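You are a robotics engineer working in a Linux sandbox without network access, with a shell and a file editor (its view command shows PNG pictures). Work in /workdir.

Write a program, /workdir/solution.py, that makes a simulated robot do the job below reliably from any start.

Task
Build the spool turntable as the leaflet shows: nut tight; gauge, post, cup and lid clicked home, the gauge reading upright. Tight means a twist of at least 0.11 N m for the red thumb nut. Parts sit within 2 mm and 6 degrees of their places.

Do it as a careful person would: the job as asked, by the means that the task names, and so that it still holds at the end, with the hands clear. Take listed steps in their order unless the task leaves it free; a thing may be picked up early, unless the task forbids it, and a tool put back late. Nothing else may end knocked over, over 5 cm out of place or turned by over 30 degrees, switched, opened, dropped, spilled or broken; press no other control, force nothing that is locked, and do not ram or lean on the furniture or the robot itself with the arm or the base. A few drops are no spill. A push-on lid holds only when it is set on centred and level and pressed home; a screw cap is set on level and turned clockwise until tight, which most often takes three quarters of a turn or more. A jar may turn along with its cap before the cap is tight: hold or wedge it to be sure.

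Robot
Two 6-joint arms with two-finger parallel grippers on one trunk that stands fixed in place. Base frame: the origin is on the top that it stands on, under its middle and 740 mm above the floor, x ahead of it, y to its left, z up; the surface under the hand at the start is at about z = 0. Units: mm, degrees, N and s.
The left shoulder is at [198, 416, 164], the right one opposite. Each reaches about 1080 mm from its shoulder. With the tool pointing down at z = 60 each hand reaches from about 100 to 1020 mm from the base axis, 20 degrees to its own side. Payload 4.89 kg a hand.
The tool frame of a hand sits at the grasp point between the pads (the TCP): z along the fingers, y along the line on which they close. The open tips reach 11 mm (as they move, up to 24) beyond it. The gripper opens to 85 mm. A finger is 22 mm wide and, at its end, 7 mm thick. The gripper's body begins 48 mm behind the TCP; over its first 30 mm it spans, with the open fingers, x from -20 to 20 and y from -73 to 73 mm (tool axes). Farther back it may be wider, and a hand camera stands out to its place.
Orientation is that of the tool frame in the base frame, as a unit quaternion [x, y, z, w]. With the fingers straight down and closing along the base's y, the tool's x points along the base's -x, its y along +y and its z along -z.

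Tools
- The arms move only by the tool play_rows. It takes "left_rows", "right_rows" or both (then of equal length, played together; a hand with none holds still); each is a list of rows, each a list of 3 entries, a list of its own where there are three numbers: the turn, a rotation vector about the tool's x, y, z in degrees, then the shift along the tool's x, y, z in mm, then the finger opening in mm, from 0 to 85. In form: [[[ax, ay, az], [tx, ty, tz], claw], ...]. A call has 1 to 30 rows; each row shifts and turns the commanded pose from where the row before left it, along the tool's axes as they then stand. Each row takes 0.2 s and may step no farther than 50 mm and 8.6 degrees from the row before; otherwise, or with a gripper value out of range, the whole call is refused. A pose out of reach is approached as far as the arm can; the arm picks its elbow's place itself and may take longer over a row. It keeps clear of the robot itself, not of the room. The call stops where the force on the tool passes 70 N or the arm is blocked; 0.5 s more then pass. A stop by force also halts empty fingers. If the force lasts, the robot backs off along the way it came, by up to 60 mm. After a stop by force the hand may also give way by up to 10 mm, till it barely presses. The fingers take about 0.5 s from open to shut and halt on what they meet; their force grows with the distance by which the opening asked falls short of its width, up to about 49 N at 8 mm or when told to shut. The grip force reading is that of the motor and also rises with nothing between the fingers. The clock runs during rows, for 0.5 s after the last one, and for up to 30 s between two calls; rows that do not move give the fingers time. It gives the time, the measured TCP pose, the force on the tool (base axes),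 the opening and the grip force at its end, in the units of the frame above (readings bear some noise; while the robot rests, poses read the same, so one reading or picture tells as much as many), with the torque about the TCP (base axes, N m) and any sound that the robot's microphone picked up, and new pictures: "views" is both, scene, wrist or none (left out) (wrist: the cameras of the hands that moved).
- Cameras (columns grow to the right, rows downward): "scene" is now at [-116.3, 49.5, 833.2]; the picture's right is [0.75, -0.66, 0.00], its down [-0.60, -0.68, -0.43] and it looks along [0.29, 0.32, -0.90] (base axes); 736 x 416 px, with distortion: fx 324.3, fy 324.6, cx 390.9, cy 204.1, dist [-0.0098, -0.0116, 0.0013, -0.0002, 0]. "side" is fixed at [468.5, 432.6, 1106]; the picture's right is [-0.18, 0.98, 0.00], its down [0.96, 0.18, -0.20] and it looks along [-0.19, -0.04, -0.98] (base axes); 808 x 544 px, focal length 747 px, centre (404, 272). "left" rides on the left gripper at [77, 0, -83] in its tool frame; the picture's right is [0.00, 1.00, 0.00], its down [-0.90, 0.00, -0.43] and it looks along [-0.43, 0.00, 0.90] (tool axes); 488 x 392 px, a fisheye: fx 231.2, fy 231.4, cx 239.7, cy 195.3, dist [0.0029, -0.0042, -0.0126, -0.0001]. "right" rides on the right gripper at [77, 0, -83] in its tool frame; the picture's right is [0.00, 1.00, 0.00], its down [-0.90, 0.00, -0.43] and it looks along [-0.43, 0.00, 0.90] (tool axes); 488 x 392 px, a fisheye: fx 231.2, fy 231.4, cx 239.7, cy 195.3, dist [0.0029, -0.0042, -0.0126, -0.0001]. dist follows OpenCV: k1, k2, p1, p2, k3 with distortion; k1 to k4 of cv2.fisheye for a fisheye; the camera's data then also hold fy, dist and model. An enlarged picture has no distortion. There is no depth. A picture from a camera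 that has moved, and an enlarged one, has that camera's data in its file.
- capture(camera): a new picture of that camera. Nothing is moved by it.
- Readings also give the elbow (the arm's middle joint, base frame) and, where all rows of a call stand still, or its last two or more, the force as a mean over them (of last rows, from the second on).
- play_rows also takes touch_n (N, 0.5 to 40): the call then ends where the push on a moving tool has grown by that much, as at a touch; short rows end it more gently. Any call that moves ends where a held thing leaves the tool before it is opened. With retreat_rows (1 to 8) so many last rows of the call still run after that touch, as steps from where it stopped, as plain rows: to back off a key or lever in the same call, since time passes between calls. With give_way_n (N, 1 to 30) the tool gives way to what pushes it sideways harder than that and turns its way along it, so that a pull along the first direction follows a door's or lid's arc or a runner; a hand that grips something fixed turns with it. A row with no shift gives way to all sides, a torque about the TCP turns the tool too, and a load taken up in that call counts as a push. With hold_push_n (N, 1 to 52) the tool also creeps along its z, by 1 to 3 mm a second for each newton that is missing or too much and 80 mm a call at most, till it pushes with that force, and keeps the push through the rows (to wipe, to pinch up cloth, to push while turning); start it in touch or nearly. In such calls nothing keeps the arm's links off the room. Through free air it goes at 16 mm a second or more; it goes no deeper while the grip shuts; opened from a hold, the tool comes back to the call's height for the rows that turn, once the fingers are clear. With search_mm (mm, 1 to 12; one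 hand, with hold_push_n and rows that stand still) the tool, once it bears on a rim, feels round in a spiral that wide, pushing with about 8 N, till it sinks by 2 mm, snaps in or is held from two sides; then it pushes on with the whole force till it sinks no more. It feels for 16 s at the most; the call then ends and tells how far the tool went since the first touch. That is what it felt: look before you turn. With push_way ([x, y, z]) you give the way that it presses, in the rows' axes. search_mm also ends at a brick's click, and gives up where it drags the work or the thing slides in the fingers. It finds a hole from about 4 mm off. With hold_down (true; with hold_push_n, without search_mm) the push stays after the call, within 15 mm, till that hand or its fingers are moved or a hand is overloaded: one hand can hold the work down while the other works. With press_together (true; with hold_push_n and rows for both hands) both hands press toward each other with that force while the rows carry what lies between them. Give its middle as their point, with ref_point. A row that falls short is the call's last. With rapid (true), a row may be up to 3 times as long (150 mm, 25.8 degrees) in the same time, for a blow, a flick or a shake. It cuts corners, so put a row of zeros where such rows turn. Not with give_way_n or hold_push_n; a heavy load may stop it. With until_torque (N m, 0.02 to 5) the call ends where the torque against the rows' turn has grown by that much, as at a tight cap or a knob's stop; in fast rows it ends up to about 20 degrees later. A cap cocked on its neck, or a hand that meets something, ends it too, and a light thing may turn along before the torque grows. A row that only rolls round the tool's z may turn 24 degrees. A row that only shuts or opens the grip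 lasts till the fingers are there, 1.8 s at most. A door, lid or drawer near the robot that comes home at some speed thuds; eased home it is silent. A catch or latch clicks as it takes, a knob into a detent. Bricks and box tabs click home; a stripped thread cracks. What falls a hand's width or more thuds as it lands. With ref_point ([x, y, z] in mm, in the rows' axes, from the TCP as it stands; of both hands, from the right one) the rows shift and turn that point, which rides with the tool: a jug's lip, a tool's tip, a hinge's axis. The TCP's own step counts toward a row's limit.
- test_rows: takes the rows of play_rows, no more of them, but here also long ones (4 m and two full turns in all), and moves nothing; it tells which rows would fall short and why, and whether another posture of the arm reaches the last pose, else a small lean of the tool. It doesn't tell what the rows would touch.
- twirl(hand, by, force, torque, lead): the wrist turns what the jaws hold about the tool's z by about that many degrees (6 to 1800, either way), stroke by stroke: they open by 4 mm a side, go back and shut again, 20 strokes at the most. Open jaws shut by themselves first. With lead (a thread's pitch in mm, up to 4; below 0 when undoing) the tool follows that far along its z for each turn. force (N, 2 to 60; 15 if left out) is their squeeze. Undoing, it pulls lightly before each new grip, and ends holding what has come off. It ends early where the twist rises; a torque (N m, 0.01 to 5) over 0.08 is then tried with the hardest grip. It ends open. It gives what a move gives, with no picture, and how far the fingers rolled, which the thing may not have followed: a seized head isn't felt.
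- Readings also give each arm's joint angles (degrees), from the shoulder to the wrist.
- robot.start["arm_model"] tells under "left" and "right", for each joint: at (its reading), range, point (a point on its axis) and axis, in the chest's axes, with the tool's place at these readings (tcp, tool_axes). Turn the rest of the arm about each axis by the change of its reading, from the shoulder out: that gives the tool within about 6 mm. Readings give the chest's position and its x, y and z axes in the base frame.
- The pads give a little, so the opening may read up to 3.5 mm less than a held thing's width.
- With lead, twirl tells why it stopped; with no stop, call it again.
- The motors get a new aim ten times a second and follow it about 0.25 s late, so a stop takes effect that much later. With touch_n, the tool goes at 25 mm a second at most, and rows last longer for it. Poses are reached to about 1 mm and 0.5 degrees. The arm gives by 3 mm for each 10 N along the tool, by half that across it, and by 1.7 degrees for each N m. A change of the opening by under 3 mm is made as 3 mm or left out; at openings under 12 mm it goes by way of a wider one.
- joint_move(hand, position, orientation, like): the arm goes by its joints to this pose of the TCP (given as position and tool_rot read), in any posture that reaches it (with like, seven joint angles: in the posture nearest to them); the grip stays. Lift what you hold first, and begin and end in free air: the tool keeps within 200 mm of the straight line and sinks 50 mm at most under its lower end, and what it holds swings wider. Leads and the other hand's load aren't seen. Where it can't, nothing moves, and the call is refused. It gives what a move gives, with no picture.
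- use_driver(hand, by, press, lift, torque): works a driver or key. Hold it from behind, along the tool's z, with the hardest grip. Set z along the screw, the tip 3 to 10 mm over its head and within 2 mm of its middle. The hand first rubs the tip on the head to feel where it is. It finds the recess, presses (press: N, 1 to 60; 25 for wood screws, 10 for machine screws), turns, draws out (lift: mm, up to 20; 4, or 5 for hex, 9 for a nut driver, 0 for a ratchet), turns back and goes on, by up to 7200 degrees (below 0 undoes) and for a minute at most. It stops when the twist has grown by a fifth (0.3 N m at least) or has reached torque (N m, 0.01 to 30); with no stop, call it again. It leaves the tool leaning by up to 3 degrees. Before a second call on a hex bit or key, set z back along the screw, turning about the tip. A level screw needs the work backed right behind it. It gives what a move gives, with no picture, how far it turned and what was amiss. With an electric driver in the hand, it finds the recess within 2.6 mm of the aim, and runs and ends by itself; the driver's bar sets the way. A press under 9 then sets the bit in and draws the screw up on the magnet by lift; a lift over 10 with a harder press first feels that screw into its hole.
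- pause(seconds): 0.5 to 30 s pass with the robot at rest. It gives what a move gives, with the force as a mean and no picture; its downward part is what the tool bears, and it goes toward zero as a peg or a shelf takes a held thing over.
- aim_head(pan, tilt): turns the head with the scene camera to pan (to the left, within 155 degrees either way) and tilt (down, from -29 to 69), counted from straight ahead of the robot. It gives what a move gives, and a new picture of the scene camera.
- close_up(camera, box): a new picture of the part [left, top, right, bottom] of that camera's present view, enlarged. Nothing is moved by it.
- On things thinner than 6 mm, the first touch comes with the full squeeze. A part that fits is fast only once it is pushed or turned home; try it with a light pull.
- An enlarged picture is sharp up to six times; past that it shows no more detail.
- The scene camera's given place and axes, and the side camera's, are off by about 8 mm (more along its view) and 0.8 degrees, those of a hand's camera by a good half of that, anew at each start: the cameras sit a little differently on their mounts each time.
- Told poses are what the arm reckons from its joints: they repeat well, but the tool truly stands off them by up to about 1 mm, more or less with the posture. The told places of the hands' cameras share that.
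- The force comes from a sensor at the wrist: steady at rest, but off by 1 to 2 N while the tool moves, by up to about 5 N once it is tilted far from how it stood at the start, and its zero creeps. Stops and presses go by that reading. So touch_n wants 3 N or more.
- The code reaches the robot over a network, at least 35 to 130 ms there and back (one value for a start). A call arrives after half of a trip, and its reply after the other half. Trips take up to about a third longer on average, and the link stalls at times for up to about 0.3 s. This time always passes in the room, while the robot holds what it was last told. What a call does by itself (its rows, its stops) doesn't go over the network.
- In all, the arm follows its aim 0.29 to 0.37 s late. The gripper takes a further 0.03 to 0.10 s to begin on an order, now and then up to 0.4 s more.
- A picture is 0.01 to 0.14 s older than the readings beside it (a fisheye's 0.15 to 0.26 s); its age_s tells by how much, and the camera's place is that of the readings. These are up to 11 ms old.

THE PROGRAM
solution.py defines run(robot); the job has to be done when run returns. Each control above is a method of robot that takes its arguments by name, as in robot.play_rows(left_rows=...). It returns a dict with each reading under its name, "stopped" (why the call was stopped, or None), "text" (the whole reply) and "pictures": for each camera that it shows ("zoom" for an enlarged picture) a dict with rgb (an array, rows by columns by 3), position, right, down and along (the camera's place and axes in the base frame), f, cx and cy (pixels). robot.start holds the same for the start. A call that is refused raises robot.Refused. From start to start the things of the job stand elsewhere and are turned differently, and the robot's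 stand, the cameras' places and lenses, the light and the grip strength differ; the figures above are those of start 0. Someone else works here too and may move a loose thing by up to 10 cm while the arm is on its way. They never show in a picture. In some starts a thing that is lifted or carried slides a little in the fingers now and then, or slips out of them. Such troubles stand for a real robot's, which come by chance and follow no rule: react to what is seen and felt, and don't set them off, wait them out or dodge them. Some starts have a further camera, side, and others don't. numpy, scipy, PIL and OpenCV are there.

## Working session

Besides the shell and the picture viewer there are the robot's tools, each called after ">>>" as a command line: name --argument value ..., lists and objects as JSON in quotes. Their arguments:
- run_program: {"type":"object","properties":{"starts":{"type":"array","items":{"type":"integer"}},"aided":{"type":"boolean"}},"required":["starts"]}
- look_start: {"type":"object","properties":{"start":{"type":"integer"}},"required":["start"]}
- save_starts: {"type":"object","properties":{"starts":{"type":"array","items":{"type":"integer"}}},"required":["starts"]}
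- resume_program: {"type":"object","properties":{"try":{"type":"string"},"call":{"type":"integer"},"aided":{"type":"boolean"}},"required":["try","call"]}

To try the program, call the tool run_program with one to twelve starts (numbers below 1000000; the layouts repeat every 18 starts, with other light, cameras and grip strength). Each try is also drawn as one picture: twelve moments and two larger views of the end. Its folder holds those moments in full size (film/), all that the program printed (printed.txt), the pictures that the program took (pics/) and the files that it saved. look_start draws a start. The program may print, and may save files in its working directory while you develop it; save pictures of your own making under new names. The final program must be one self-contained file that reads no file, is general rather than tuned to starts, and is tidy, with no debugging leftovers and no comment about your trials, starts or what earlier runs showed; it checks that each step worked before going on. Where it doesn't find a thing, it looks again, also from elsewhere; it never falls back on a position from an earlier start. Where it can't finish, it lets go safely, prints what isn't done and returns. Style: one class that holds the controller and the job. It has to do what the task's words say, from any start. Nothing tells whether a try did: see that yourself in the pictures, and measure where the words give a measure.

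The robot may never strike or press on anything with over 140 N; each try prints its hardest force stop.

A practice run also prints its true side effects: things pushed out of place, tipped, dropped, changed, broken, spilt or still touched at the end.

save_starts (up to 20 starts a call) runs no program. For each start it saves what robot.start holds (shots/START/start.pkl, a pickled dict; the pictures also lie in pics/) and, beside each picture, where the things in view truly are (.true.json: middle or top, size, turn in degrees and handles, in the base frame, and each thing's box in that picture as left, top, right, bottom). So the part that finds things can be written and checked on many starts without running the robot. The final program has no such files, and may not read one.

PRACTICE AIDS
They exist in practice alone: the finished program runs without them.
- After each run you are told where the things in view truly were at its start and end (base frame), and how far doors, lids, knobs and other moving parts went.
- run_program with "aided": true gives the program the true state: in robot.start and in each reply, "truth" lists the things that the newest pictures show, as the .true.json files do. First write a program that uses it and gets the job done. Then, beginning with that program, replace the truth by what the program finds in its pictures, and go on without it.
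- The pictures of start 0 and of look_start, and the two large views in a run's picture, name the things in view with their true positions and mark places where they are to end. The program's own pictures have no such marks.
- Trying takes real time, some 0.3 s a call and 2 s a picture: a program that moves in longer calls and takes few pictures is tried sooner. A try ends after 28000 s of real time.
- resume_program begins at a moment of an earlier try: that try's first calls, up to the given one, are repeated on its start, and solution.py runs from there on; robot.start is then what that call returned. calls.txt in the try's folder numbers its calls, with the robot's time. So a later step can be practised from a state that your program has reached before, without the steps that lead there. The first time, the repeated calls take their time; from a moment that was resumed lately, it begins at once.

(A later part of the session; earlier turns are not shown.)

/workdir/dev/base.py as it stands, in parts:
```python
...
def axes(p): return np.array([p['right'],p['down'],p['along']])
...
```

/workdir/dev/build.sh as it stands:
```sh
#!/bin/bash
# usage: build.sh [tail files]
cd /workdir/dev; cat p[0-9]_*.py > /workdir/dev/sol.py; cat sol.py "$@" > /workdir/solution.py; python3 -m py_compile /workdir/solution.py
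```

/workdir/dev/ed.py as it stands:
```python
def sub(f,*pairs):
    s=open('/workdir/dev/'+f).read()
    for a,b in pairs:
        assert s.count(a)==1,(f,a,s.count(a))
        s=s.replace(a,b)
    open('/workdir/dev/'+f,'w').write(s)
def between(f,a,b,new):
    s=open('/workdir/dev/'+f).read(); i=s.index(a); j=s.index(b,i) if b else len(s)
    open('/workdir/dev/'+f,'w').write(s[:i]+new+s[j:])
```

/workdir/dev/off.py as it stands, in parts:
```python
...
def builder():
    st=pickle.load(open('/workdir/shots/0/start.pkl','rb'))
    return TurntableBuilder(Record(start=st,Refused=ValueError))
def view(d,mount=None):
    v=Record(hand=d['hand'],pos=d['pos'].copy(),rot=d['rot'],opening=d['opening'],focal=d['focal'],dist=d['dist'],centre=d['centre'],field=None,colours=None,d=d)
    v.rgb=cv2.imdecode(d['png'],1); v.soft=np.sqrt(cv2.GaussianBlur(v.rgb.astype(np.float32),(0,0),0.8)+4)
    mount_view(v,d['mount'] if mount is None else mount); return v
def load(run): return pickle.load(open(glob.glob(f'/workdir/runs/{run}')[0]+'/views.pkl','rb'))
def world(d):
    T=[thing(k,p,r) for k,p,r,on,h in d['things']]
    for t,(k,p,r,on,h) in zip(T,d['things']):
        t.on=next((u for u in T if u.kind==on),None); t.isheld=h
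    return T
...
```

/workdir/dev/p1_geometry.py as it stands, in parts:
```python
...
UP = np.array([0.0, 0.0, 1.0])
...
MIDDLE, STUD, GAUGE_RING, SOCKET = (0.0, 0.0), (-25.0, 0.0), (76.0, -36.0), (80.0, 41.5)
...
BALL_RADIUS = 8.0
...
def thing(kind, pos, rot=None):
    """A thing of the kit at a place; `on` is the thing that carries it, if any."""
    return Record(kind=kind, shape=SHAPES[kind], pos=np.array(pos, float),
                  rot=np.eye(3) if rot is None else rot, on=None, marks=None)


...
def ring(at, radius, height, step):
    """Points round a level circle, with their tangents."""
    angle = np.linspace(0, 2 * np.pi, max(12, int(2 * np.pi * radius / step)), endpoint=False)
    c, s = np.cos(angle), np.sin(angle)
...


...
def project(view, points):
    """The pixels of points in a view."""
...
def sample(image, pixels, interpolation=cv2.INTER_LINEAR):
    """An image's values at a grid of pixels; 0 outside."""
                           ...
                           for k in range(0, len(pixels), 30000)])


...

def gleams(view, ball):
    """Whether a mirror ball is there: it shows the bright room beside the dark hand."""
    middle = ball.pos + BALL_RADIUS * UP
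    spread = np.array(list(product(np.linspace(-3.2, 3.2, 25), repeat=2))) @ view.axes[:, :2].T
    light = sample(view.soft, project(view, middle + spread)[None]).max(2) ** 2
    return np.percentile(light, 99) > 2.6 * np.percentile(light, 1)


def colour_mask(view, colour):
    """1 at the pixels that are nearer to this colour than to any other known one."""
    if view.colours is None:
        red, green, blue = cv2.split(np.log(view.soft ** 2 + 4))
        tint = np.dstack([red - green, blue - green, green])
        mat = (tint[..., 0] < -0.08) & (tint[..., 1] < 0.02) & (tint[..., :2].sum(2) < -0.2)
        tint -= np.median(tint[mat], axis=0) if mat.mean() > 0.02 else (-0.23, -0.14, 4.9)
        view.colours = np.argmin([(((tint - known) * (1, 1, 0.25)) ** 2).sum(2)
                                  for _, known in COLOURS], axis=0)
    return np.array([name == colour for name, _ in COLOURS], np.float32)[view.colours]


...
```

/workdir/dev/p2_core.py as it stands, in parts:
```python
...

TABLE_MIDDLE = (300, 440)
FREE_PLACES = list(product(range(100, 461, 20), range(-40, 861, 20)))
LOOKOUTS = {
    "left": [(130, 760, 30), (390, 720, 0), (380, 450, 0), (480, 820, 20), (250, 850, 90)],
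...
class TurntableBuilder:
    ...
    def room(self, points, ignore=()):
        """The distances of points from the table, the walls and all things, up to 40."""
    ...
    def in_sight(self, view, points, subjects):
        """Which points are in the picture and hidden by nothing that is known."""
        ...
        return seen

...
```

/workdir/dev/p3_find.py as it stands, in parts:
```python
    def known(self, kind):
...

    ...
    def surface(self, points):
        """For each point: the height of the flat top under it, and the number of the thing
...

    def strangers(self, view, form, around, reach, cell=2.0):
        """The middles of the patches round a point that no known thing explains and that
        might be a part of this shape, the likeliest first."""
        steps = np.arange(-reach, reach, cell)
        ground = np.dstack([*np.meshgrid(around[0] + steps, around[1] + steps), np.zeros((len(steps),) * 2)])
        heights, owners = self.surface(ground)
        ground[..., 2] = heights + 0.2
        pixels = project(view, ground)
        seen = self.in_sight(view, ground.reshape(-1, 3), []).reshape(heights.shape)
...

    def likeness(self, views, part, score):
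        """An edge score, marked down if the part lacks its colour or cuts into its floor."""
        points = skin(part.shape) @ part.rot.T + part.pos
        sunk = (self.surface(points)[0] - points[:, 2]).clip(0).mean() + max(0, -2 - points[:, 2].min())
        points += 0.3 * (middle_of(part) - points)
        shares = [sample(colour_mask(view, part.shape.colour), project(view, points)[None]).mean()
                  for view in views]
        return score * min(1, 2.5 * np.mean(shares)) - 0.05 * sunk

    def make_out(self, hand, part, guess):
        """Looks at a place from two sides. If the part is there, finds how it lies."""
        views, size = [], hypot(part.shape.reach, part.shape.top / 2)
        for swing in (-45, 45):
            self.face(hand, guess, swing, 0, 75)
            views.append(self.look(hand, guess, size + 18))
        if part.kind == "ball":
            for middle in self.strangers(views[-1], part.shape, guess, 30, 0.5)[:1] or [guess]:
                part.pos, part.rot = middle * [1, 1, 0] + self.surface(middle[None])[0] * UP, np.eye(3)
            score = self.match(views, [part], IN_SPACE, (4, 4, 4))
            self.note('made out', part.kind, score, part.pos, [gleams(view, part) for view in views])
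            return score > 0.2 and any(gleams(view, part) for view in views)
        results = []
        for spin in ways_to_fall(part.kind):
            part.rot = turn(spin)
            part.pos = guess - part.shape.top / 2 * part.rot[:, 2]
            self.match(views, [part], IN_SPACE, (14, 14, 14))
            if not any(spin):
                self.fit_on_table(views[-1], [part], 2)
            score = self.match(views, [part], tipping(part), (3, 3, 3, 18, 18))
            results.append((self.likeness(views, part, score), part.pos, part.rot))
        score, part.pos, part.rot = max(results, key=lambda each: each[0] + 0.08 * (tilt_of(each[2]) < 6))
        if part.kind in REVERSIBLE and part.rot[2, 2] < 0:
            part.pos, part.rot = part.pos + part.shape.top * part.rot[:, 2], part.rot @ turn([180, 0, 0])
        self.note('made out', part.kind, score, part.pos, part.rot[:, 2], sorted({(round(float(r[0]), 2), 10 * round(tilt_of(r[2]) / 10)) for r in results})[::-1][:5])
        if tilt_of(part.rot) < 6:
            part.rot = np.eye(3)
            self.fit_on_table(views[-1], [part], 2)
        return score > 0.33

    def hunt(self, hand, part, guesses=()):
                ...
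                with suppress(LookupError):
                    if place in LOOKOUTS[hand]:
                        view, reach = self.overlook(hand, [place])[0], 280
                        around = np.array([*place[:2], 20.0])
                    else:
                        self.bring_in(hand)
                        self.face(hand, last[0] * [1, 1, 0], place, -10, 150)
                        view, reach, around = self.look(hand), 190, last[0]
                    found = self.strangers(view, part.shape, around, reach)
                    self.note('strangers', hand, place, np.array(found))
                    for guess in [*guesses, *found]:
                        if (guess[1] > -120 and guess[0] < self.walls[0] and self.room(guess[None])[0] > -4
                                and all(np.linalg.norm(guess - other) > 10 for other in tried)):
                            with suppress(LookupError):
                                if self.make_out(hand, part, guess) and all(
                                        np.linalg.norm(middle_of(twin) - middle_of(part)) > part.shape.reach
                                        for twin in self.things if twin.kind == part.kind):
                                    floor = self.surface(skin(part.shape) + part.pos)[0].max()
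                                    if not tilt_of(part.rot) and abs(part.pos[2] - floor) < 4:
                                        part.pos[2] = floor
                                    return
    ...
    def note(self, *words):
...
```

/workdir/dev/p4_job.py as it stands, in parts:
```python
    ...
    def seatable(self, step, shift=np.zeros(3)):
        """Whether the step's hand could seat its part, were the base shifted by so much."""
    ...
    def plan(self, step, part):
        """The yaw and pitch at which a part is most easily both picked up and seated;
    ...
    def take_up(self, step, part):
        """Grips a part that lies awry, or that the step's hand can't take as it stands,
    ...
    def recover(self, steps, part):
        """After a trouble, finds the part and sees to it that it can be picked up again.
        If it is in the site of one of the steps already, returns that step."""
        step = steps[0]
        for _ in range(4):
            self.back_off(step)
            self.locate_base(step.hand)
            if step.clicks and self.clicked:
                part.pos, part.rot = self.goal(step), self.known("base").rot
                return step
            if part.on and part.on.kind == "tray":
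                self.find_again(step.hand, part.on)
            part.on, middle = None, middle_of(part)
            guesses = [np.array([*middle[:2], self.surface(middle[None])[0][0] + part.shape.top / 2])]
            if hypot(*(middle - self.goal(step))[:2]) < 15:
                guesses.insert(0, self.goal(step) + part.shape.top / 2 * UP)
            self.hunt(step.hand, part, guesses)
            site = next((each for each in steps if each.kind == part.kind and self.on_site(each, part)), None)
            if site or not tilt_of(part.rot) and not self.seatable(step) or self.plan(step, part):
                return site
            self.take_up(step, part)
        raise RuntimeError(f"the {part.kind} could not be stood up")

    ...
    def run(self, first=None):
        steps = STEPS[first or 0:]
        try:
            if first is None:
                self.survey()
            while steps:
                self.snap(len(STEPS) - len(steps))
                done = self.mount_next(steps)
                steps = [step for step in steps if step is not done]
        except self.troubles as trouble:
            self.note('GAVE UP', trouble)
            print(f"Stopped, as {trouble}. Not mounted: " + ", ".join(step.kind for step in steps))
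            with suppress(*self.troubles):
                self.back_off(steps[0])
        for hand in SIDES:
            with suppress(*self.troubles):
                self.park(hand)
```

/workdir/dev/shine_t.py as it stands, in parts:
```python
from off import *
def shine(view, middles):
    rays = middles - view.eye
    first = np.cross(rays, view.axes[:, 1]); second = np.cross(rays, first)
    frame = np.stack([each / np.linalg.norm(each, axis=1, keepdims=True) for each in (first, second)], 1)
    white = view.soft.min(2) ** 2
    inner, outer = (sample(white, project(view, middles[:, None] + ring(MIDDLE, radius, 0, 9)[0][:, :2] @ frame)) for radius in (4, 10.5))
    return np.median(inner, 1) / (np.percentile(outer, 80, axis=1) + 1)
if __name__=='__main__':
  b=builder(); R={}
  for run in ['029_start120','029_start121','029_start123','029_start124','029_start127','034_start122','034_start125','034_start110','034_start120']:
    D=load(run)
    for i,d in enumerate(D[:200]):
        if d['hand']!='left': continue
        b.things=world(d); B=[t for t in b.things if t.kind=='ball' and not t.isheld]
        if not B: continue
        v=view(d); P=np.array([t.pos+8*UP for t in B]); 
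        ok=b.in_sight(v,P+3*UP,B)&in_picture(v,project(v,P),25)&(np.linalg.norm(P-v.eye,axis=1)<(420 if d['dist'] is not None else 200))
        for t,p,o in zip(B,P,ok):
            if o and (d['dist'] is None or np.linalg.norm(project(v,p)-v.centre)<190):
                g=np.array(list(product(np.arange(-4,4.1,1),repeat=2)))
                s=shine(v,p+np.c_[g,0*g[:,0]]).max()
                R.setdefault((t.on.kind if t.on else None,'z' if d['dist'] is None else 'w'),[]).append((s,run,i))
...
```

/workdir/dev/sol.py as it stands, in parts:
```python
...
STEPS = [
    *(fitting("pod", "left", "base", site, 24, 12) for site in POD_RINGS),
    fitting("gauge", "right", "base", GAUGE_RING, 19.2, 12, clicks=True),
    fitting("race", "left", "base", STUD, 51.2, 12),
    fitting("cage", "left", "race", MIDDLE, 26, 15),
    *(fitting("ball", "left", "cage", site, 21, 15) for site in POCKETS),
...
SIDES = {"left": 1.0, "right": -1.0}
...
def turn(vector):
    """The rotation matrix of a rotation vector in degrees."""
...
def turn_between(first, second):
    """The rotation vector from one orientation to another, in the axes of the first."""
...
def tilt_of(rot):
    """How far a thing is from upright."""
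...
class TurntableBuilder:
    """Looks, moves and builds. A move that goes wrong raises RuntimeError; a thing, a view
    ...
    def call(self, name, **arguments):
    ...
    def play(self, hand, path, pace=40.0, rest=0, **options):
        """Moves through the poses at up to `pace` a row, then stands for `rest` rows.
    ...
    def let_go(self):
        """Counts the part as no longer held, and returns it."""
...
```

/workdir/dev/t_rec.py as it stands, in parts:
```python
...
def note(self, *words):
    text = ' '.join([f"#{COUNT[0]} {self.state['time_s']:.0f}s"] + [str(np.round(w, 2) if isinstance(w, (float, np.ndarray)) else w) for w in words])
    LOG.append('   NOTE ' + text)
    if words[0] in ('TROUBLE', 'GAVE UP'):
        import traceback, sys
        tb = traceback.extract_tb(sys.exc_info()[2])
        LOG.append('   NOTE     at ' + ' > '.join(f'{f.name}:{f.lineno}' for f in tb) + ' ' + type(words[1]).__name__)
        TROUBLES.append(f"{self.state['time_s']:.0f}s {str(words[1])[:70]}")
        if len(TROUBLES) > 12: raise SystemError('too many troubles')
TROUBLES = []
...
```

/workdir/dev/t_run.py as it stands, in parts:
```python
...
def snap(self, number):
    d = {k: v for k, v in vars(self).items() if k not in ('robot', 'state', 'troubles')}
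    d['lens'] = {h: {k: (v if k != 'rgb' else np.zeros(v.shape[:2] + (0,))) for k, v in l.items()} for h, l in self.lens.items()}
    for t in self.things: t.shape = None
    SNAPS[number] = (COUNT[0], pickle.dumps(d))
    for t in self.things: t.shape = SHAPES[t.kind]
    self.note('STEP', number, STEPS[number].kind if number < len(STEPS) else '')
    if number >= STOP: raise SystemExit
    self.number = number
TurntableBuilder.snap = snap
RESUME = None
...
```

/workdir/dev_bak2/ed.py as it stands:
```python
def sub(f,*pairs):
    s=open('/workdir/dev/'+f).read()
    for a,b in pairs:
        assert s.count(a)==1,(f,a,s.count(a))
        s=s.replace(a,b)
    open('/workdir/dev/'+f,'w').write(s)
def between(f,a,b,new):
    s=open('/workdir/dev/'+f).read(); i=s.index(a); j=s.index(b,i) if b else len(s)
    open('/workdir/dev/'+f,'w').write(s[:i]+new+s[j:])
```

View /tmp/b.png

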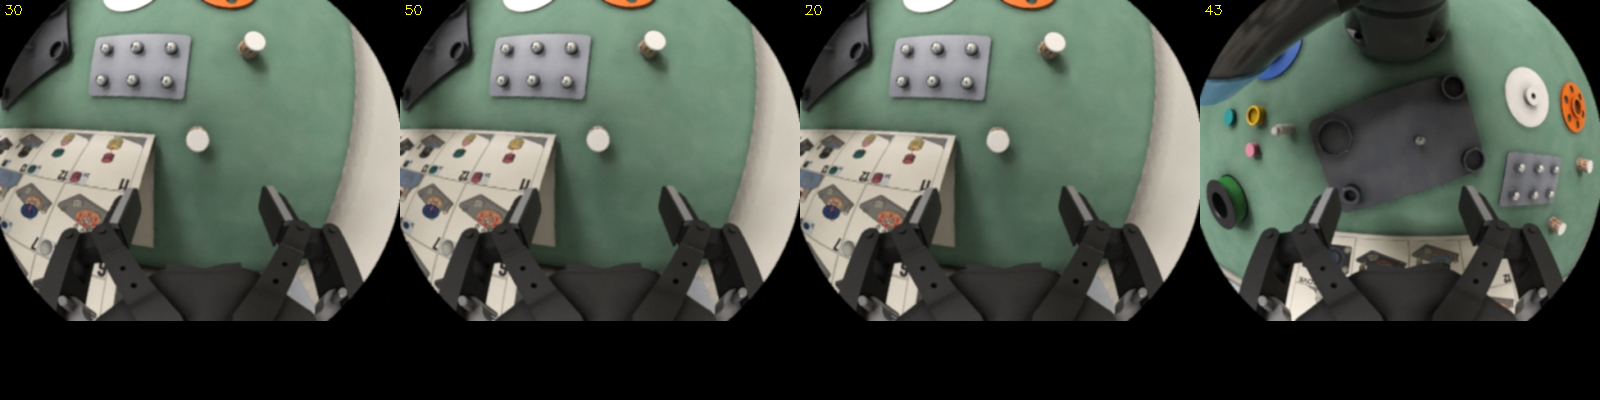

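```bash
cd /workdir/dev; python3 - <<'E'
from ed import *
between('p1_geometry.py','def gleams(view, ball):','def colour_mask', '''def shine(view, middles):
    """How much whiter than its surroundings a spot of a ball's size is at each of these points."""
    rays = middles - view.eye
    first = np.cross(rays, view.axes[:, 1])
    frames = np.stack([first, np.cross(rays, first)], 1)
    frames /= np.linalg.norm(frames, axis=2, keepdims=True)
    inner, outer = (sample(view.soft.min(2) ** 2,
                           project(view, middles[:, None] + ring(MIDDLE, radius, 0, 9)[0][:, :2] @ frames))
                    for radius in (4, 10.5))
    return np.median(inner, axis=1) / (np.percentile(outer, 80, axis=1) + 1)


def gleams(view, ball):
    """Whether a mirror ball is there: it shows the bright room beside the dark hand."""
    middle = ball.pos + BALL_RADIUS * UP
    spread = np.array(list(product(np.linspace(-3.2, 3.2, 25), repeat=2))) @ view.axes[:, :2].T
    light = sample(view.soft, project(view, middle + spread)[None]).max(2) ** 2
    return np.percentile(light, 99) > 2.6 * np.percentile(light, 1) and shine(view, middle[None])[0] > 1.15


''')
between('p3_find.py','    def strangers(self','    def likeness', '''    def in_the_open(self, view, points):
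        """Which points are in sight with no known thing even near the line to them."""
        seen = self.in_sight(view, points, []) & (points[:, 1] > KIT_BORDER)
        for height in (3, 8, 14, 21, 30, 40, 52, 66):
            rays = view.eye - points[seen]
            seen[seen] = self.room(points[seen] + rays * height / rays[:, 2:]) > 2.5
        return seen

    def strangers(self, view, part, around, reach, cell=2.0):
        """The middles of the patches round a point that no known thing explains and that
        might be this part, the likeliest first."""
        form, steps = part.shape, np.arange(-reach, reach, cell)
        ground = np.dstack([*np.meshgrid(around[0] + steps, around[1] + steps), np.zeros((len(steps),) * 2)])
        ground[..., 2], owners = self.surface(ground)
        outer, height = hypot(form.reach, form.top / 2) + 5, min(form.reach, form.top / 2)
        if part.kind == "ball":
            ground += BALL_RADIUS * UP
            seen, scores = self.in_the_open(view, ground.reshape(-1, 3)), np.zeros(owners.shape)
            scores.flat[seen] = shine(view, ground.reshape(-1, 3)[seen]) - 1 if seen.any() else 0
        else:
            pixels = project(view, ground)
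            seen = self.in_the_open(view, ground.reshape(-1, 3) + 0.2 * UP).reshape(owners.shape)
            suits = sample(colour_mask(view, form.colour), pixels) * seen
            light = sample(view.soft.max(2) ** 2, pixels)
            for number in np.unique(owners[seen & (owners >= 0)]):
                cells = seen & (owners == number)
                if suits[cells].mean() > 0.6:
                    suits[cells] = light[cells] > 1.5 * np.median(light[cells])
            if form.colour == "grey":
                cells = seen & (owners < 0)
                suits[cells] = 1 - sample(colour_mask(view, "mat"), pixels)[cells]
            offsets = np.arange(-(outer + 10) // cell, (outer + 10) // cell + 1) * cell
            radii = np.hypot(*np.meshgrid(offsets, offsets))
            inside, rim = (cv2.filter2D(suits, -1, mask / mask.sum(), borderType=cv2.BORDER_CONSTANT)
                           for mask in (radii < 0.85 * form.reach, (radii > outer) & (radii < outer + 10)))
            scores, rays = inside * (1 - 1.5 * rim), view.eye - ground
            ground += rays * height / rays[..., 2:]
        found = []
        while len(found) < 6 and scores.max() > 0.2:
            row, column = np.unravel_index(scores.argmax(), scores.shape)
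            found.append(ground[row, column])
            self.note('stranger', found[-1], float(scores.max()))
            cv2.circle(scores, (int(column), int(row)), int(outer / cell), 0, -1)
        return found

''')
sub('p3_find.py',
('''            for middle in self.strangers(views[-1], part.shape, guess, 30, 0.5)[:1] or [guess]:
                part.pos, part.rot = middle * [1, 1, 0] + self.surface(middle[None])[0] * UP, np.eye(3)
''','''            middle = (self.strangers(views[-1], part, guess, 12, 0.5) or [guess])[0]
            part.pos, part.rot = middle - BALL_RADIUS * UP, np.eye(3)
'''),
('''                    found = self.strangers(view, part.shape, around, reach)
                    self.note('strangers', hand, place, np.array(found))
                    for guess in [*guesses, *found]:
                        if (guess[1] > -120 and guess[0] < self.walls[0] and self.room(guess[None])[0] > -4
''','''                    self.note('outlook', hand, place)
                    for guess in [*guesses, *self.strangers(view, part, around, reach)]:
                        if (self.room(guess[None])[0] > -4
'''))
sub('p2_core.py',('TABLE_MIDDLE = (300, 440)\n','TABLE_MIDDLE = (300, 440)\nKIT_BORDER = -120\n'))
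E
./build.sh t_rec.py t_run.py; cat > str_t.py <<'E'
from off import *
b=builder(); b.note=lambda *w: OUT.append(w[1:])
D=load('034_start112')
for i,kind in ((99,'ball'),(120,'ball'),(143,'ball'),(98,'ball'),(99,'pod'),(120,'pod'),(143,'pod'),(143,'post'),(143,'gauge'),(143,'nut'),(143,'lid')):
    b.things=[t for t in world(D[99]) if not (t.kind=='ball' and t.on is None)]; b.walls=np.array([b.known('leaflet').pos[0]+130,1020]); OUT=[]
    if kind in('post','nut','lid'): print('   true',b.known(kind).pos); b.things=[t for t in b.things if t.kind!=kind]
    t0=time.time(); b.strangers(view(D[i]),thing(kind,(0,0,0)),np.array([300,500,0]) if i!=143 else np.array([380,450,0]),190 if i!=143 else 280)
    print(i,kind,round(time.time()-t0,1),[(tuple(p.round().astype(int).tolist()),round(s,2)) for p,s in OUT])
E
python3 str_t.py
```

```text
99 ball 0.6 [((266, 466, 23), 0.75), ((420, 550, 8), 0.64), ((304, 652, 13), 0.5), ((234, 456, 23), 0.49), ((418, 630, 8), 0.3), ((420, 614, 8), 0.29)]
120 ball 0.5 [((266, 462, 23), 0.72), ((226, 420, 23), 0.53), ((306, 652, 13), 0.5), ((418, 540, 8), 0.29), ((420, 614, 8), 0.29), ((216, 352, 20), 0.22)]
143 ball 1.0 [((266, 464, 23), 0.7), ((234, 454, 23), 0.53), ((304, 652, 13), 0.43), ((224, 420, 23), 0.27)]
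98 ball 0.5 [((264, 462, 23), 1.7), ((230, 450, 23), 1.53), ((224, 416, 23), 0.88), ((264, 422, 34), 0.33), ((306, 652, 13), 0.3)]
99 pod 0.5 [((170, 326, 25), 0.26)]
120 pod 0.5 [((192, 378, 25), 1.0)]
143 pod 0.9 []
   true [295.93 267.39   0.  ]
143 post 0.9 [((294, 251, 8), 1.0), ((296, 278, 8), 0.43), ((457, 178, 8), 0.33), ((425, 204, 8), 0.27)]
143 gauge 0.9 []
   true [  9.02 235.35   0.  ]
143 nut 0.9 []
   true [256.36 109.99   0.  ]
143 lid 0.9 []
```

```bash
cd /workdir/dev; python3 - <<'E'
from ed import *
sub('p4_job.py',
('''            if site or not tilt_of(part.rot) and not self.seatable(step) or self.plan(step, part):
                return site
            self.take_up(step, part)
''','''            if site or not tilt_of(part.rot) and not self.seatable(step):
                return site
            for hand in sorted(SIDES, key=lambda name: name != step.hand):
                if self.plan(Record(**{**vars(step), "hand": hand}), part):
                    step.hand = hand
                    return None
            self.take_up(step, part)
'''),
('''        steps = STEPS[first or 0:]
''','''        steps = [Record(**vars(step)) for step in STEPS[first or 0:]]
'''))
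sub('t_rec.py',('''        TROUBLES.append(f"{self.state['time_s']:.0f}s {str(words[1])[:70]}")
        if len(TROUBLES) > 12: raise SystemError('too many troubles')''','''        if 'INJECTED' not in str(words[1]): TROUBLES.append(f"{self.state['time_s']:.0f}s {str(words[1])[:70]}")
        if len(TROUBLES) > 14: raise SystemError('too many troubles')
    if self.state['time_s'] - getattr(self, 'began', 1e9) > 1300: raise SystemError('step too long')'''),
('''    self.number = number
''','''    self.number = number; self.began = self.state['time_s']
'''))
E
cat > t_drop.py <<'E'

import random
DROPS = None
CHANCE = 0.5
_glide = TurntableBuilder.glide
def glide(self, hand, path, pace=40.0):
    global DROPS
    if DROPS is None:
        rng = random.Random(str(self.table))
        DROPS = {n: rng.uniform(0.15, 1.0) for n in range(18) if rng.random() < CHANCE * (0.6 if 5 <= n <= 10 else 1)}
    if self.held and pace == 16 and self.number in DROPS:
        share = DROPS.pop(self.number)
        poses, steps = [self.aim[hand]] + list(path), []
        for (pos, rot), (next_pos, next_rot) in zip(poses, poses[1:]):
            spin = turn_between(rot, next_rot)
            count = int(max(np.linalg.norm(next_pos - pos) / pace, np.linalg.norm(spin) / 8)) + 1
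            steps += [(pos + (next_pos - pos) * k / count, rot @ turn(spin * k / count)) for k in range(1, count + 1)]
        k = int(share * (len(steps) - 1)); steps = (steps + [steps[-1]] * 3)[:k + 3]
        if len(steps) > 30:
            self.play(hand, steps[:-30], pace=50); k -= len(steps) - 30; steps = steps[-30:]
        rows = self.rows(hand, steps)
        for row in rows[k:]: row[2] = float(min(85, self.state[hand + '_width'] + 8))
        self.call('play_rows', **{hand + '_rows': rows}); self.aim[hand] = steps[-1]; self.opening[hand] = rows[-1][2]
        TROUBLES_IN.append(self.number)
        raise RuntimeError(f"the {self.let_go().kind} slipped INJECTED {share:.2f}")
    return _glide(self, hand, path, pace)
TurntableBuilder.glide = glide
TROUBLES_IN = []
_dump = dump
def dump():
    print('dropped at steps', TROUBLES_IN); _dump()
E
cat lg.py; ./build.sh t_rec.py t_run.py t_drop.py
```

```text
# usage: lg.py RUN [from_step [to_step]] [-a]  : notes (and all calls with -a)
import sys,re,glob
a=[x for x in sys.argv[1:] if not x.startswith('-')]; allc='-a' in sys.argv
lo=int(a[1]) if len(a)>1 else -1; hi=int(a[2]) if len(a)>2 else (lo if len(a)>1 else 99); cur=-1
for l in open(glob.glob(f'/workdir/runs/{a[0]}*')[0]+'/log.txt'):
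    m=re.search(r'STEP (\d+)',l)
    if m: cur=int(m.group(1))
    if not lo<=cur<=hi: continue
    if l.startswith('   NOTE'):
        if ' spot ' in l and '-s' not in sys.argv and cur<0: continue
        print(re.sub(r'\(.*?as far along as the tool got','touch',re.sub(r' +',' ',l[8:].rstrip())))
    elif not l.startswith('#'): print(l.rstrip()[:200])
    elif allc and ' test ' not in l and ('capture' not in l and 'close_up' not in l):
        l=re.sub(r' q\[.*?\]','',l) if '-q' not in sys.argv else l
        l=re.sub(r'(left|right) joints allow.*?\]','',l); l=l.replace('the force on the tool changed by as much as was asked; the commanded pose now lies on the row\'s line, as far along as the tool got','touch')
        print(re.sub(r"[{}']|_rows|play| rows|stop=None",'',l.rstrip())[:420])
Traceback (most recent call last):
  File "<stdin>", line 17, in <module>
  File "/workdir/dev/ed.py", line 4, in sub
    assert s.count(a)==1,(f,a,s.count(a))
           ^^^^^^^^^^^^^
AssertionError: ('t_rec.py', '    self.number = number\n', 0)
```

>>> run_program --starts '[0,1,3,4,7,9]' --aided true

```text
start 0: the program ran to its end; ended at 2019 s after 939 calls; force stops 0; side effects: none; picture: runs/035_start0/film.png
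truly, at the start (base frame, mm): turntable base middle [312.0, 419.0, 31.0], turned -98.0 degrees; race disc middle [270.0, 618.0, 7.0], turned -88.0 degrees; ball cage middle [221.0, 767.0, 7.0], turned -84.0 degrees; spool platter middle [191.0, 222.0, 10.0], turned -85.0 degrees; sample spool middle [484.0, 95.0, 22.0], turned -75.0 degrees; steel ball middle [375.0, 704.0, 13.0], turned -79.0 degrees; steel ball middle [384.0, 658.0, 13.0], turned -79.0 degrees; steel ball middle [393.0, 613.0, 13.0], turned -79.0 degrees; steel ball middle [421.0, 712.0, 13.0], turned -79.0 degrees; steel ball middle [429.0, 667.0, 13.0], turned -79.0 degrees; steel ball middle [438.0, 622.0, 13.0], turned -79.0 degrees; felt plug middle [382.0, 150.0, 9.0], turned -109.0 degrees; desiccant pod middle [310.0, 719.0, 20.0], turned -82.0 degrees; desiccant pod middle [458.0, 822.0, 20.0], turned -83.0 degrees; red thumb nut middle [280.0, 80.0, 7.0], turned -100.0 degrees; wiper post middle [379.0, 221.0, 24.0], turned -108.0 degrees
truly, at the end (base frame, mm): turntable base middle [327.0, 411.0, 31.0], turned -91.0 degrees; race disc middle [328.0, 436.0, 19.0], turned -117.0 degrees; ball cage middle [328.0, 436.0, 22.0], turned -152.0 degrees; spool platter middle [327.0, 436.0, 40.0], turned -137.0 degrees; sample spool middle [327.0, 436.0, 58.0], turned -128.0 degrees; steel ball middle [299.0, 455.0, 23.0], turned -150.0 degrees; steel ball middle [359.0, 417.0, 23.0], turned 18.0 degrees; steel ball middle [329.0, 472.0, 23.0], turned -37.0 degrees; steel ball middle [297.0, 419.0, 23.0], turned -119.0 degrees; steel ball middle [362.0, 453.0, 23.0], turned -81.0 degrees; steel ball middle [328.0, 399.0, 23.0], turned -52.0 degrees; felt plug middle [294.0, 283.0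, 11.0], turned 6.0 degrees; desiccant pod middle [278.0, 503.0, 32.0], turned -95.0 degrees; desiccant pod middle [371.0, 573.0, 13.0], turned -83.0 degrees; red thumb nut middle [327.0, 436.0, 58.0], turned -155.0 degrees; wiper post middle [368.0, 331.0, 36.0], turned -93.0 degrees
troubles: ['467s the ball slipped INJECTED 0.73', '760s the platter slipped INJECTED 0.25', '852s the platter is not where it was', '1228s the cup slipped INJECTED 0.40', '1391s the lid slipped INJECTED 0.93', '1538s the fingers met something on their way to the lid', '1596s the fingers met something on their way to the lid', '1910s the spool slipped INJECTED 0.46'] cpu 232
dropped at steps [5, 11, 14, 16, 17]

start 1: the program ran to its end; ended at 4652 s after 2477 calls; force stops 0; side effects: turn ball on the floor; picture: runs/035_start1/film.png
truly, at the start (base frame, mm): turntable base middle [258.0, 436.0, 31.0], turned -102.0 degrees; race disc middle [188.0, 628.0, 7.0], turned -89.0 degrees; ball cage middle [173.0, 758.0, 7.0], turned -72.0 degrees; spool platter middle [143.0, 231.0, 10.0], turned -92.0 degrees; sample spool middle [463.0, 147.0, 22.0], turned -107.0 degrees; steel ball middle [282.0, 711.0, 13.0], turned -92.0 degrees; steel ball middle [280.0, 666.0, 13.0], turned -92.0 degrees; steel ball middle [278.0, 620.0, 13.0], turned -92.0 degrees; steel ball middle [328.0, 710.0, 13.0], turned -92.0 degrees; steel ball middle [326.0, 664.0, 13.0], turned -92.0 degrees; steel ball middle [324.0, 618.0, 13.0], turned -92.0 degrees; felt plug middle [357.0, 237.0, 9.0], turned -76.0 degrees; desiccant pod middle [281.0, 774.0, 20.0], turned -85.0 degrees; desiccant pod middle [454.0, 779.0, 20.0], turned -120.0 degrees; red thumb nut middle [73.0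, 134.0, 7.0], turned -69.0 degrees; wiper post middle [305.0, 271.0, 24.0], turned -79.0 degrees
truly, at the end (base frame, mm): turntable base middle [258.0, 436.0, 31.0], turned -102.0 degrees; race disc middle [263.0, 460.0, 19.0], turned -160.0 degrees; ball cage middle [263.0, 460.0, 22.0], turned -163.0 degrees; spool platter middle [143.0, 231.0, 10.0], turned -92.0 degrees; sample spool middle [463.0, 147.0, 22.0], turned -107.0 degrees; steel ball middle [282.0, 711.0, 13.0], turned -92.0 degrees; steel ball middle [280.0, 666.0, 13.0], turned -92.0 degrees; steel ball middle [-112.0, -1166.0, -732.0], turned 117.0 degrees; steel ball middle [328.0, 710.0, 13.0], turned -92.0 degrees; steel ball middle [326.0, 664.0, 13.0], turned -92.0 degrees; steel ball middle [324.0, 618.0, 13.0], turned -92.0 degrees; felt plug middle [357.0, 237.0, 9.0], turned -76.0 degrees; desiccant pod middle [228.0, 536.0, 32.0], turned -128.0 degrees; desiccant pod middle [326.0, 514.0, 32.0], turned -28.0 degrees; red thumb nut middle [73.0, 134.0, 7.0], turned -69.0 degrees; wiper post middle [305.0, 271.0, 24.0], turned -79.0 degrees
Stopped, as the ball is not to be seen. Not mounted: ball, ball, ball, ball, ball, ball, platter, nut, post, cup, felt, lid, spool
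troubles: ['466s the ball slipped INJECTED 0.73', '940s the ball is not to be seen', '1414s the ball is not to be seen', '1896s the ball is not to be seen', '2367s the ball is not to be seen', '2812s the ball is not to be seen', '3286s the ball is not to be seen', '3701s the ball is not to be seen', '4165s the ball is not to be seen', '4638s the ball is not to be seen', '4638s the ball is not to be seen'] cpu 314
dropped at steps [5]

start 3: the program ran to its end; ended at 1933 s after 974 calls; force stops 0; side effects: none; picture: runs/035_start3/film.png
truly, at the start (base frame, mm): turntable base middle [298.0, 423.0, 31.0], turned -91.0 degrees; race disc middle [241.0, 625.0, 7.0], turned -103.0 degrees; ball cage middle [169.0, 762.0, 7.0], turned -101.0 degrees; spool platter middle [189.0, 225.0, 10.0], turned -107.0 degrees; sample spool middle [523.0, 111.0, 22.0], turned -56.0 degrees; steel ball middle [387.0, 694.0, 13.0], turned -84.0 degrees; steel ball middle [393.0, 648.0, 13.0], turned -84.0 degrees; steel ball middle [398.0, 602.0, 13.0], turned -84.0 degrees; steel ball middle [433.0, 699.0, 13.0], turned -84.0 degrees; steel ball middle [438.0, 653.0, 13.0], turned -84.0 degrees; steel ball middle [443.0, 607.0, 13.0], turned -84.0 degrees; felt plug middle [476.0, 223.0, 9.0], turned -75.0 degrees; desiccant pod middle [276.0, 811.0, 20.0], turned -96.0 degrees; desiccant pod middle [581.0, 754.0, 20.0], turned -64.0 degrees; red thumb nut middle [163.0, 118.0, 7.0], turned -58.0 degrees; wiper post middle [360.0, 247.0, 24.0], turned -122.0 degrees
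truly, at the end (base frame, mm): turntable base middle [298.0, 422.0, 31.0], turned -91.0 degrees; race disc middle [298.0, 448.0, 19.0], turned -133.0 degrees; ball cage middle [298.0, 448.0, 22.0], turned -151.0 degrees; spool platter middle [298.0, 447.0, 40.0], turned 138.0 degrees; sample spool middle [298.0, 446.0, 58.0], turned -108.0 degrees; steel ball middle [329.0, 466.0, 23.0], turned -111.0 degrees; steel ball middle [297.0, 412.0, 23.0], turned -169.0 degrees; steel ball middle [266.0, 431.0, 23.0], turned -112.0 degrees; steel ball middle [298.0, 484.0, 23.0], turned -36.0 degrees; steel ball middle [331.0, 430.0, 23.0], turned 23.0 degrees; felt plug middle [339.0, 341.0, 72.0], turned -61.0 degrees; desiccant pod middle [249.0, 514.0, 32.0], turned -141.0 degrees; desiccant pod middle [349.0, 512.0, 32.0], turned 25.0 degrees; red thumb nut middle [298.0, 447.0, 58.0], turned -94.0 degrees; wiper post middle [338.0, 342.0, 36.0], turned -123.0 degrees; wiper cup middle [338.0, 342.0, 61.0], turned -75.0 degrees
troubles: ['461s the ball slipped INJECTED 0.73', '722s the ball is not where it was', '764s the ball is not where it was', '799s the ball is not where it was', '833s the ball is not where it was', '867s the ball is not where it was', '986s the platter slipped INJECTED 0.25', '1117s the nut is not where it was', '1446s the cup slipped INJECTED 0.40', '1587s the lid slipped INJECTED 0.93', '1843s the spool slipped INJECTED 0.46'] cpu 197
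dropped at steps [5, 11, 14, 16, 17]

start 4: the program ran to its end; ended at 1638 s after 815 calls; force stops 0; side effects: none; picture: runs/035_start4/film.png
truly, at the start (base frame, mm): turntable base middle [210.0, 419.0, 31.0], turned -92.0 degrees; race disc middle [72.0, 627.0, 7.0], turned -119.0 degrees; ball cage middle [123.0, 778.0, 7.0], turned -77.0 degrees; spool platter middle [188.0, 217.0, 10.0], turned -89.0 degrees; sample spool middle [403.0, 112.0, 22.0], turned -128.0 degrees; steel ball middle [301.0, 713.0, 13.0], turned -90.0 degrees; steel ball middle [300.0, 667.0, 13.0], turned -90.0 degrees; steel ball middle [300.0, 621.0, 13.0], turned -90.0 degrees; steel ball middle [347.0, 713.0, 13.0], turned -90.0 degrees; steel ball middle [346.0, 667.0, 13.0], turned -90.0 degrees; steel ball middle [346.0, 621.0, 13.0], turned -90.0 degrees; felt plug middle [294.0, 166.0, 9.0], turned -103.0 degrees; desiccant pod middle [240.0, 707.0, 20.0], turned -63.0 degrees; desiccant pod middle [411.0, 717.0, 20.0], turned -78.0 degrees; red thumb nut middle [9.0, 235.0, 7.0], turned -92.0 degrees; wiper post middle [296.0, 268.0, 24.0], turned -69.0 degrees
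truly, at the end (base frame, mm): turntable base middle [254.0, 403.0, 31.0], turned -101.0 degrees; race disc middle [258.0, 427.0, 19.0], turned 140.0 degrees; ball cage middle [258.0, 427.0, 22.0], turned -160.0 degrees; spool platter middle [259.0, 427.0, 40.0], turned 170.0 degrees; sample spool middle [259.0, 426.0, 58.0], turned -159.0 degrees; steel ball middle [231.0, 451.0, 23.0], turned 180.0 degrees; steel ball middle [285.0, 404.0, 23.0], turned -30.0 degrees; steel ball middle [294.0, 439.0, 23.0], turned -171.0 degrees; steel ball middle [224.0, 414.0, 23.0], turned -146.0 degrees; steel ball middle [266.0, 463.0, 23.0], turned -86.0 degrees; steel ball middle [252.0, 390.0, 23.0], turned 142.0 degrees; felt plug middle [280.0, 316.0, 72.0], turned -98.0 degrees; desiccant pod middle [222.0, 501.0, 32.0], turned -120.0 degrees; desiccant pod middle [321.0, 483.0, 32.0], turned -89.0 degrees; red thumb nut middle [259.0, 427.0, 58.0], turned -161.0 degrees; wiper post middle [280.0, 316.0, 36.0], turned -48.0 degrees
troubles: ['482s the ball slipped INJECTED 0.73', '742s the platter slipped INJECTED 0.25', '1144s the cup slipped INJECTED 0.40', '1251s the cup is not where it was', '1420s the lid slipped INJECTED 0.93', '1536s the spool slipped INJECTED 0.46'] cpu 192
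dropped at steps [5, 11, 14, 16, 17]

start 7: the program ran to its end; ended at 1801 s after 840 calls; force stops 1, the hardest at 86 N; side effects: turn felt is still touched; picture: runs/035_start7/film.png
truly, at the start (base frame, mm): turntable base middle [283.0, 423.0, 31.0], turned -92.0 degrees; race disc middle [81.0, 553.0, 7.0], turned -96.0 degrees; ball cage middle [131.0, 770.0, 7.0], turned -64.0 degrees; spool platter middle [98.0, 248.0, 10.0], turned -115.0 degrees; sample spool middle [433.0, 120.0, 22.0], turned -123.0 degrees; steel ball middle [312.0, 699.0, 13.0], turned -85.0 degrees; steel ball middle [316.0, 653.0, 13.0], turned -85.0 degrees; steel ball middle [320.0, 607.0, 13.0], turned -85.0 degrees; steel ball middle [358.0, 703.0, 13.0], turned -85.0 degrees; steel ball middle [362.0, 657.0, 13.0], turned -85.0 degrees; steel ball middle [366.0, 611.0, 13.0], turned -85.0 degrees; felt plug middle [391.0, 313.0, 9.0], turned -92.0 degrees; desiccant pod middle [243.0, 779.0, 20.0], turned -76.0 degrees; desiccant pod middle [426.0, 739.0, 20.0], turned -74.0 degrees; red thumb nut middle [108.0, 125.0, 7.0], turned -59.0 degrees; wiper post middle [257.0, 223.0, 24.0], turned -86.0 degrees
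truly, at the end (base frame, mm): turntable base middle [283.0, 423.0, 31.0], turned -92.0 degrees; race disc middle [284.0, 449.0, 19.0], turned -129.0 degrees; ball cage middle [284.0, 449.0, 22.0], turned -152.0 degrees; spool platter middle [284.0, 448.0, 40.0], turned 115.0 degrees; sample spool middle [433.0, 120.0, 22.0], turned -123.0 degrees; steel ball middle [253.0, 468.0, 23.0], turned -174.0 degrees; steel ball middle [317.0, 465.0, 23.0], turned -112.0 degrees; steel ball middle [282.0, 413.0, 23.0], turned 134.0 degrees; steel ball middle [251.0, 432.0, 23.0], turned -129.0 degrees; steel ball middle [284.0, 485.0, 23.0], turned -53.0 degrees; steel ball middle [315.0, 429.0, 23.0], turned -174.0 degrees; felt plug middle [321.0, 342.0, 69.0], turned -40.0 degrees; desiccant pod middle [336.0, 512.0, 32.0], turned -124.0 degrees; desiccant pod middle [236.0, 517.0, 32.0], turned -122.0 degrees; red thumb nut middle [284.0, 448.0, 58.0], turned -70.0 degrees; wiper post middle [321.0, 342.0, 36.0], turned -69.0 degrees
FAILED SystemError('too many troubles')
troubles: ['500s the ball slipped INJECTED 0.73', '824s the platter slipped INJECTED 0.25', '1184s the cup slipped INJECTED 0.40', '1330s the lid slipped INJECTED 0.93', '1402s the right hand fell short', '1454s the right hand fell short', '1505s the right hand fell short', '1556s the right hand fell short', '1606s the right hand fell short', '1654s the right hand fell short', '1703s the right hand fell short', '1751s the right hand was stopped: stopped in row 3 (right hand): the force o', '1801s the right hand fell short'] cpu 229
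dropped at steps [5, 11, 14, 16]

start 9: the program ran to its end; ended at 2229 s after 1134 calls; force stops 0; side effects: none; picture: runs/035_start9/film.png
truly, at the start (base frame, mm): turntable base middle [272.0, 415.0, 31.0], turned -94.0 degrees; race disc middle [114.0, 621.0, 7.0], turned -96.0 degrees; ball cage middle [105.0, 785.0, 7.0], turned -56.0 degrees; spool platter middle [66.0, 285.0, 10.0], turned -83.0 degrees; sample spool middle [424.0, 142.0, 22.0], turned -90.0 degrees; steel ball middle [302.0, 696.0, 13.0], turned -100.0 degrees; steel ball middle [294.0, 650.0, 13.0], turned -100.0 degrees; steel ball middle [286.0, 605.0, 13.0], turned -100.0 degrees; steel ball middle [347.0, 688.0, 13.0], turned -100.0 degrees; steel ball middle [339.0, 643.0, 13.0], turned -100.0 degrees; steel ball middle [332.0, 597.0, 13.0], turned -100.0 degrees; felt plug middle [250.0, 166.0, 9.0], turned -58.0 degrees; desiccant pod middle [302.0, 801.0, 20.0], turned -53.0 degrees; desiccant pod middle [233.0, 825.0, 20.0], turned -101.0 degrees; red thumb nut middle [140.0, 164.0, 7.0], turned -87.0 degrees; wiper post middle [275.0, 240.0, 24.0], turned -68.0 degrees
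truly, at the end (base frame, mm): turntable base middle [272.0, 415.0, 31.0], turned -94.0 degrees; race disc middle [274.0, 440.0, 19.0], turned -160.0 degrees; ball cage middle [274.0, 440.0, 22.0], turned -155.0 degrees; spool platter middle [274.0, 440.0, 40.0], turned 167.0 degrees; sample spool middle [273.0, 441.0, 58.0], turned -137.0 degrees; steel ball middle [245.0, 461.0, 23.0], turned 171.0 degrees; steel ball middle [306.0, 456.0, 23.0], turned -144.0 degrees; steel ball middle [272.0, 403.0, 23.0], turned -50.0 degrees; steel ball middle [242.0, 424.0, 23.0], turned -120.0 degrees; steel ball middle [278.0, 476.0, 23.0], turned -83.0 degrees; steel ball middle [304.0, 419.0, 23.0], turned 171.0 degrees; felt plug middle [308.0, 332.0, 72.0], turned -62.0 degrees; desiccant pod middle [229.0, 510.0, 32.0], turned -116.0 degrees; desiccant pod middle [328.0, 502.0, 32.0], turned -155.0 degrees; red thumb nut middle [274.0, 440.0, 58.0], turned -163.0 degrees; wiper post middle [308.0, 332.0, 36.0], turned -72.0 degrees
troubles: ['210s the pod is not where it was', '535s the ball slipped INJECTED 0.73', '1016s the ball is not to be seen', '1417s the platter slipped INJECTED 0.25', '1778s the cup slipped INJECTED 0.40', '1921s the lid slipped INJECTED 0.93', '1956s the lid is not where it was', '2004s the lid has slid in the fingers', '2124s the spool slipped INJECTED 0.46'] cpu 244
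dropped at steps [5, 11, 14, 16, 17]
```

```bash
cd /workdir/dev; python3 - <<'E'
from ed import *
sub('t_run.py',('''    self.number = number
''','''    self.number = number; self.began = self.state['time_s']
'''))
sub('t_drop.py',("random.Random(str(self.table))","random.Random(int(self.robot.start['pictures']['left']['rgb'].sum()) + SEED)"),("CHANCE = 0.5\n","CHANCE = 0.5\nSEED = 0\n"))
E
grep -c INJECTED t_rec.py; cat > tr.py <<'E'
# usage: tr.py RUN name  : when a thing's true place changes (aided runs)
import sys,re,glob
last={}
for l in open(glob.glob(f'/workdir/runs/{sys.argv[1]}*')[0]+'/log.txt'):
    if 'STEP' in l or 'TROUBLE' in l: 
        if 'TROUBLE' in l or '-s' in sys.argv: print(l.strip()[5:100])
    if ' TRUTH ' not in l: continue
    items=re.findall(r'([a-z][a-z ]*)\[([^\]]*)\]y([-\d.]+|None)t([-\d.]+|None)',l.split(' TRUTH ')[1])
    for n,c,y,t in items:
        n=n.strip()
        if not any(w in n for w in sys.argv[2].split(',')): continue
        p=[float(x) for x in c.split(',')]; seen=last.setdefault(n,[])
        if all(sum((a-b)**2 for a,b in zip(p,q))>9 for q in seen):
            seen.append(p); print('   ',l.split()[0],l.split()[1],n,[round(x) for x in p],'tilt',t)
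E
python3 tr.py 035_start0 pod,felt,lid,base | tail -40
```

```text
0
    #2 5.1 turntable base [312, 419, 31] tilt 0
    #2 5.1 felt plug [382, 150, 9] tilt 0
    #2 5.1 desiccant pod [310, 719, 20] tilt 0
    #2 5.1 desiccant pod [458, 822, 20] tilt 0
    #90 185.2 desiccant pod [302, 549, 53] tilt 0
    #95 188.9 desiccant pod [277, 517, 53] tilt 0
    #97 190.9 desiccant pod [277, 517, 48] tilt 0
    #99 194.9 desiccant pod [276, 516, 32] tilt 0
    #116 223.3 desiccant pod [410, 528, 54] tilt 0
    #122 228.6 desiccant pod [375, 502, 53] tilt 0
    #124 230.7 desiccant pod [375, 502, 47] tilt 0
    #126 234.7 desiccant pod [374, 502, 32] tilt 0
#253 467s TROUBLE the ball slipped INJECTED 0.73
    #398 729.4 turntable base [313, 412, 31] tilt 0
    #398 729.4 desiccant pod [276, 509, 32] tilt 0
    #398 729.4 desiccant pod [375, 495, 32] tilt 0
#415 760s TROUBLE the platter slipped INJECTED 0.25
#459 852s TROUBLE the platter is not where it was
#589 1228s TROUBLE the cup slipped INJECTED 0.40
    #649 1347.3 felt plug [357, 364, 89] tilt 1
    #656 1354.5 felt plug [342, 327, 90] tilt 1
    #658 1356.6 felt plug [342, 327, 83] tilt 1
    #660 1360.2 felt plug [342, 327, 72] tilt 1
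#678 1391s TROUBLE the lid slipped INJECTED 0.93
    #700 1449.7 turntable base [312, 412, 34] tilt 3
    #700 1449.7 felt plug [340, 328, 77] tilt 3
    #700 1449.7 desiccant pod [374, 496, 37] tilt 3
    #703 1464.9 turntable base [327, 411, 31] tilt 0
    #703 1464.9 felt plug [294, 283, 11] tilt 90
    #703 1464.9 desiccant pod [278, 502, 32] tilt 0
    #703 1464.9 desiccant pod [371, 573, 13] tilt 90
#728 1538s TROUBLE the fingers met something on their way to the lid
#749 1596s TROUBLE the fingers met something on their way to the lid
#883 1910s TROUBLE the spool slipped INJECTED 0.46
```

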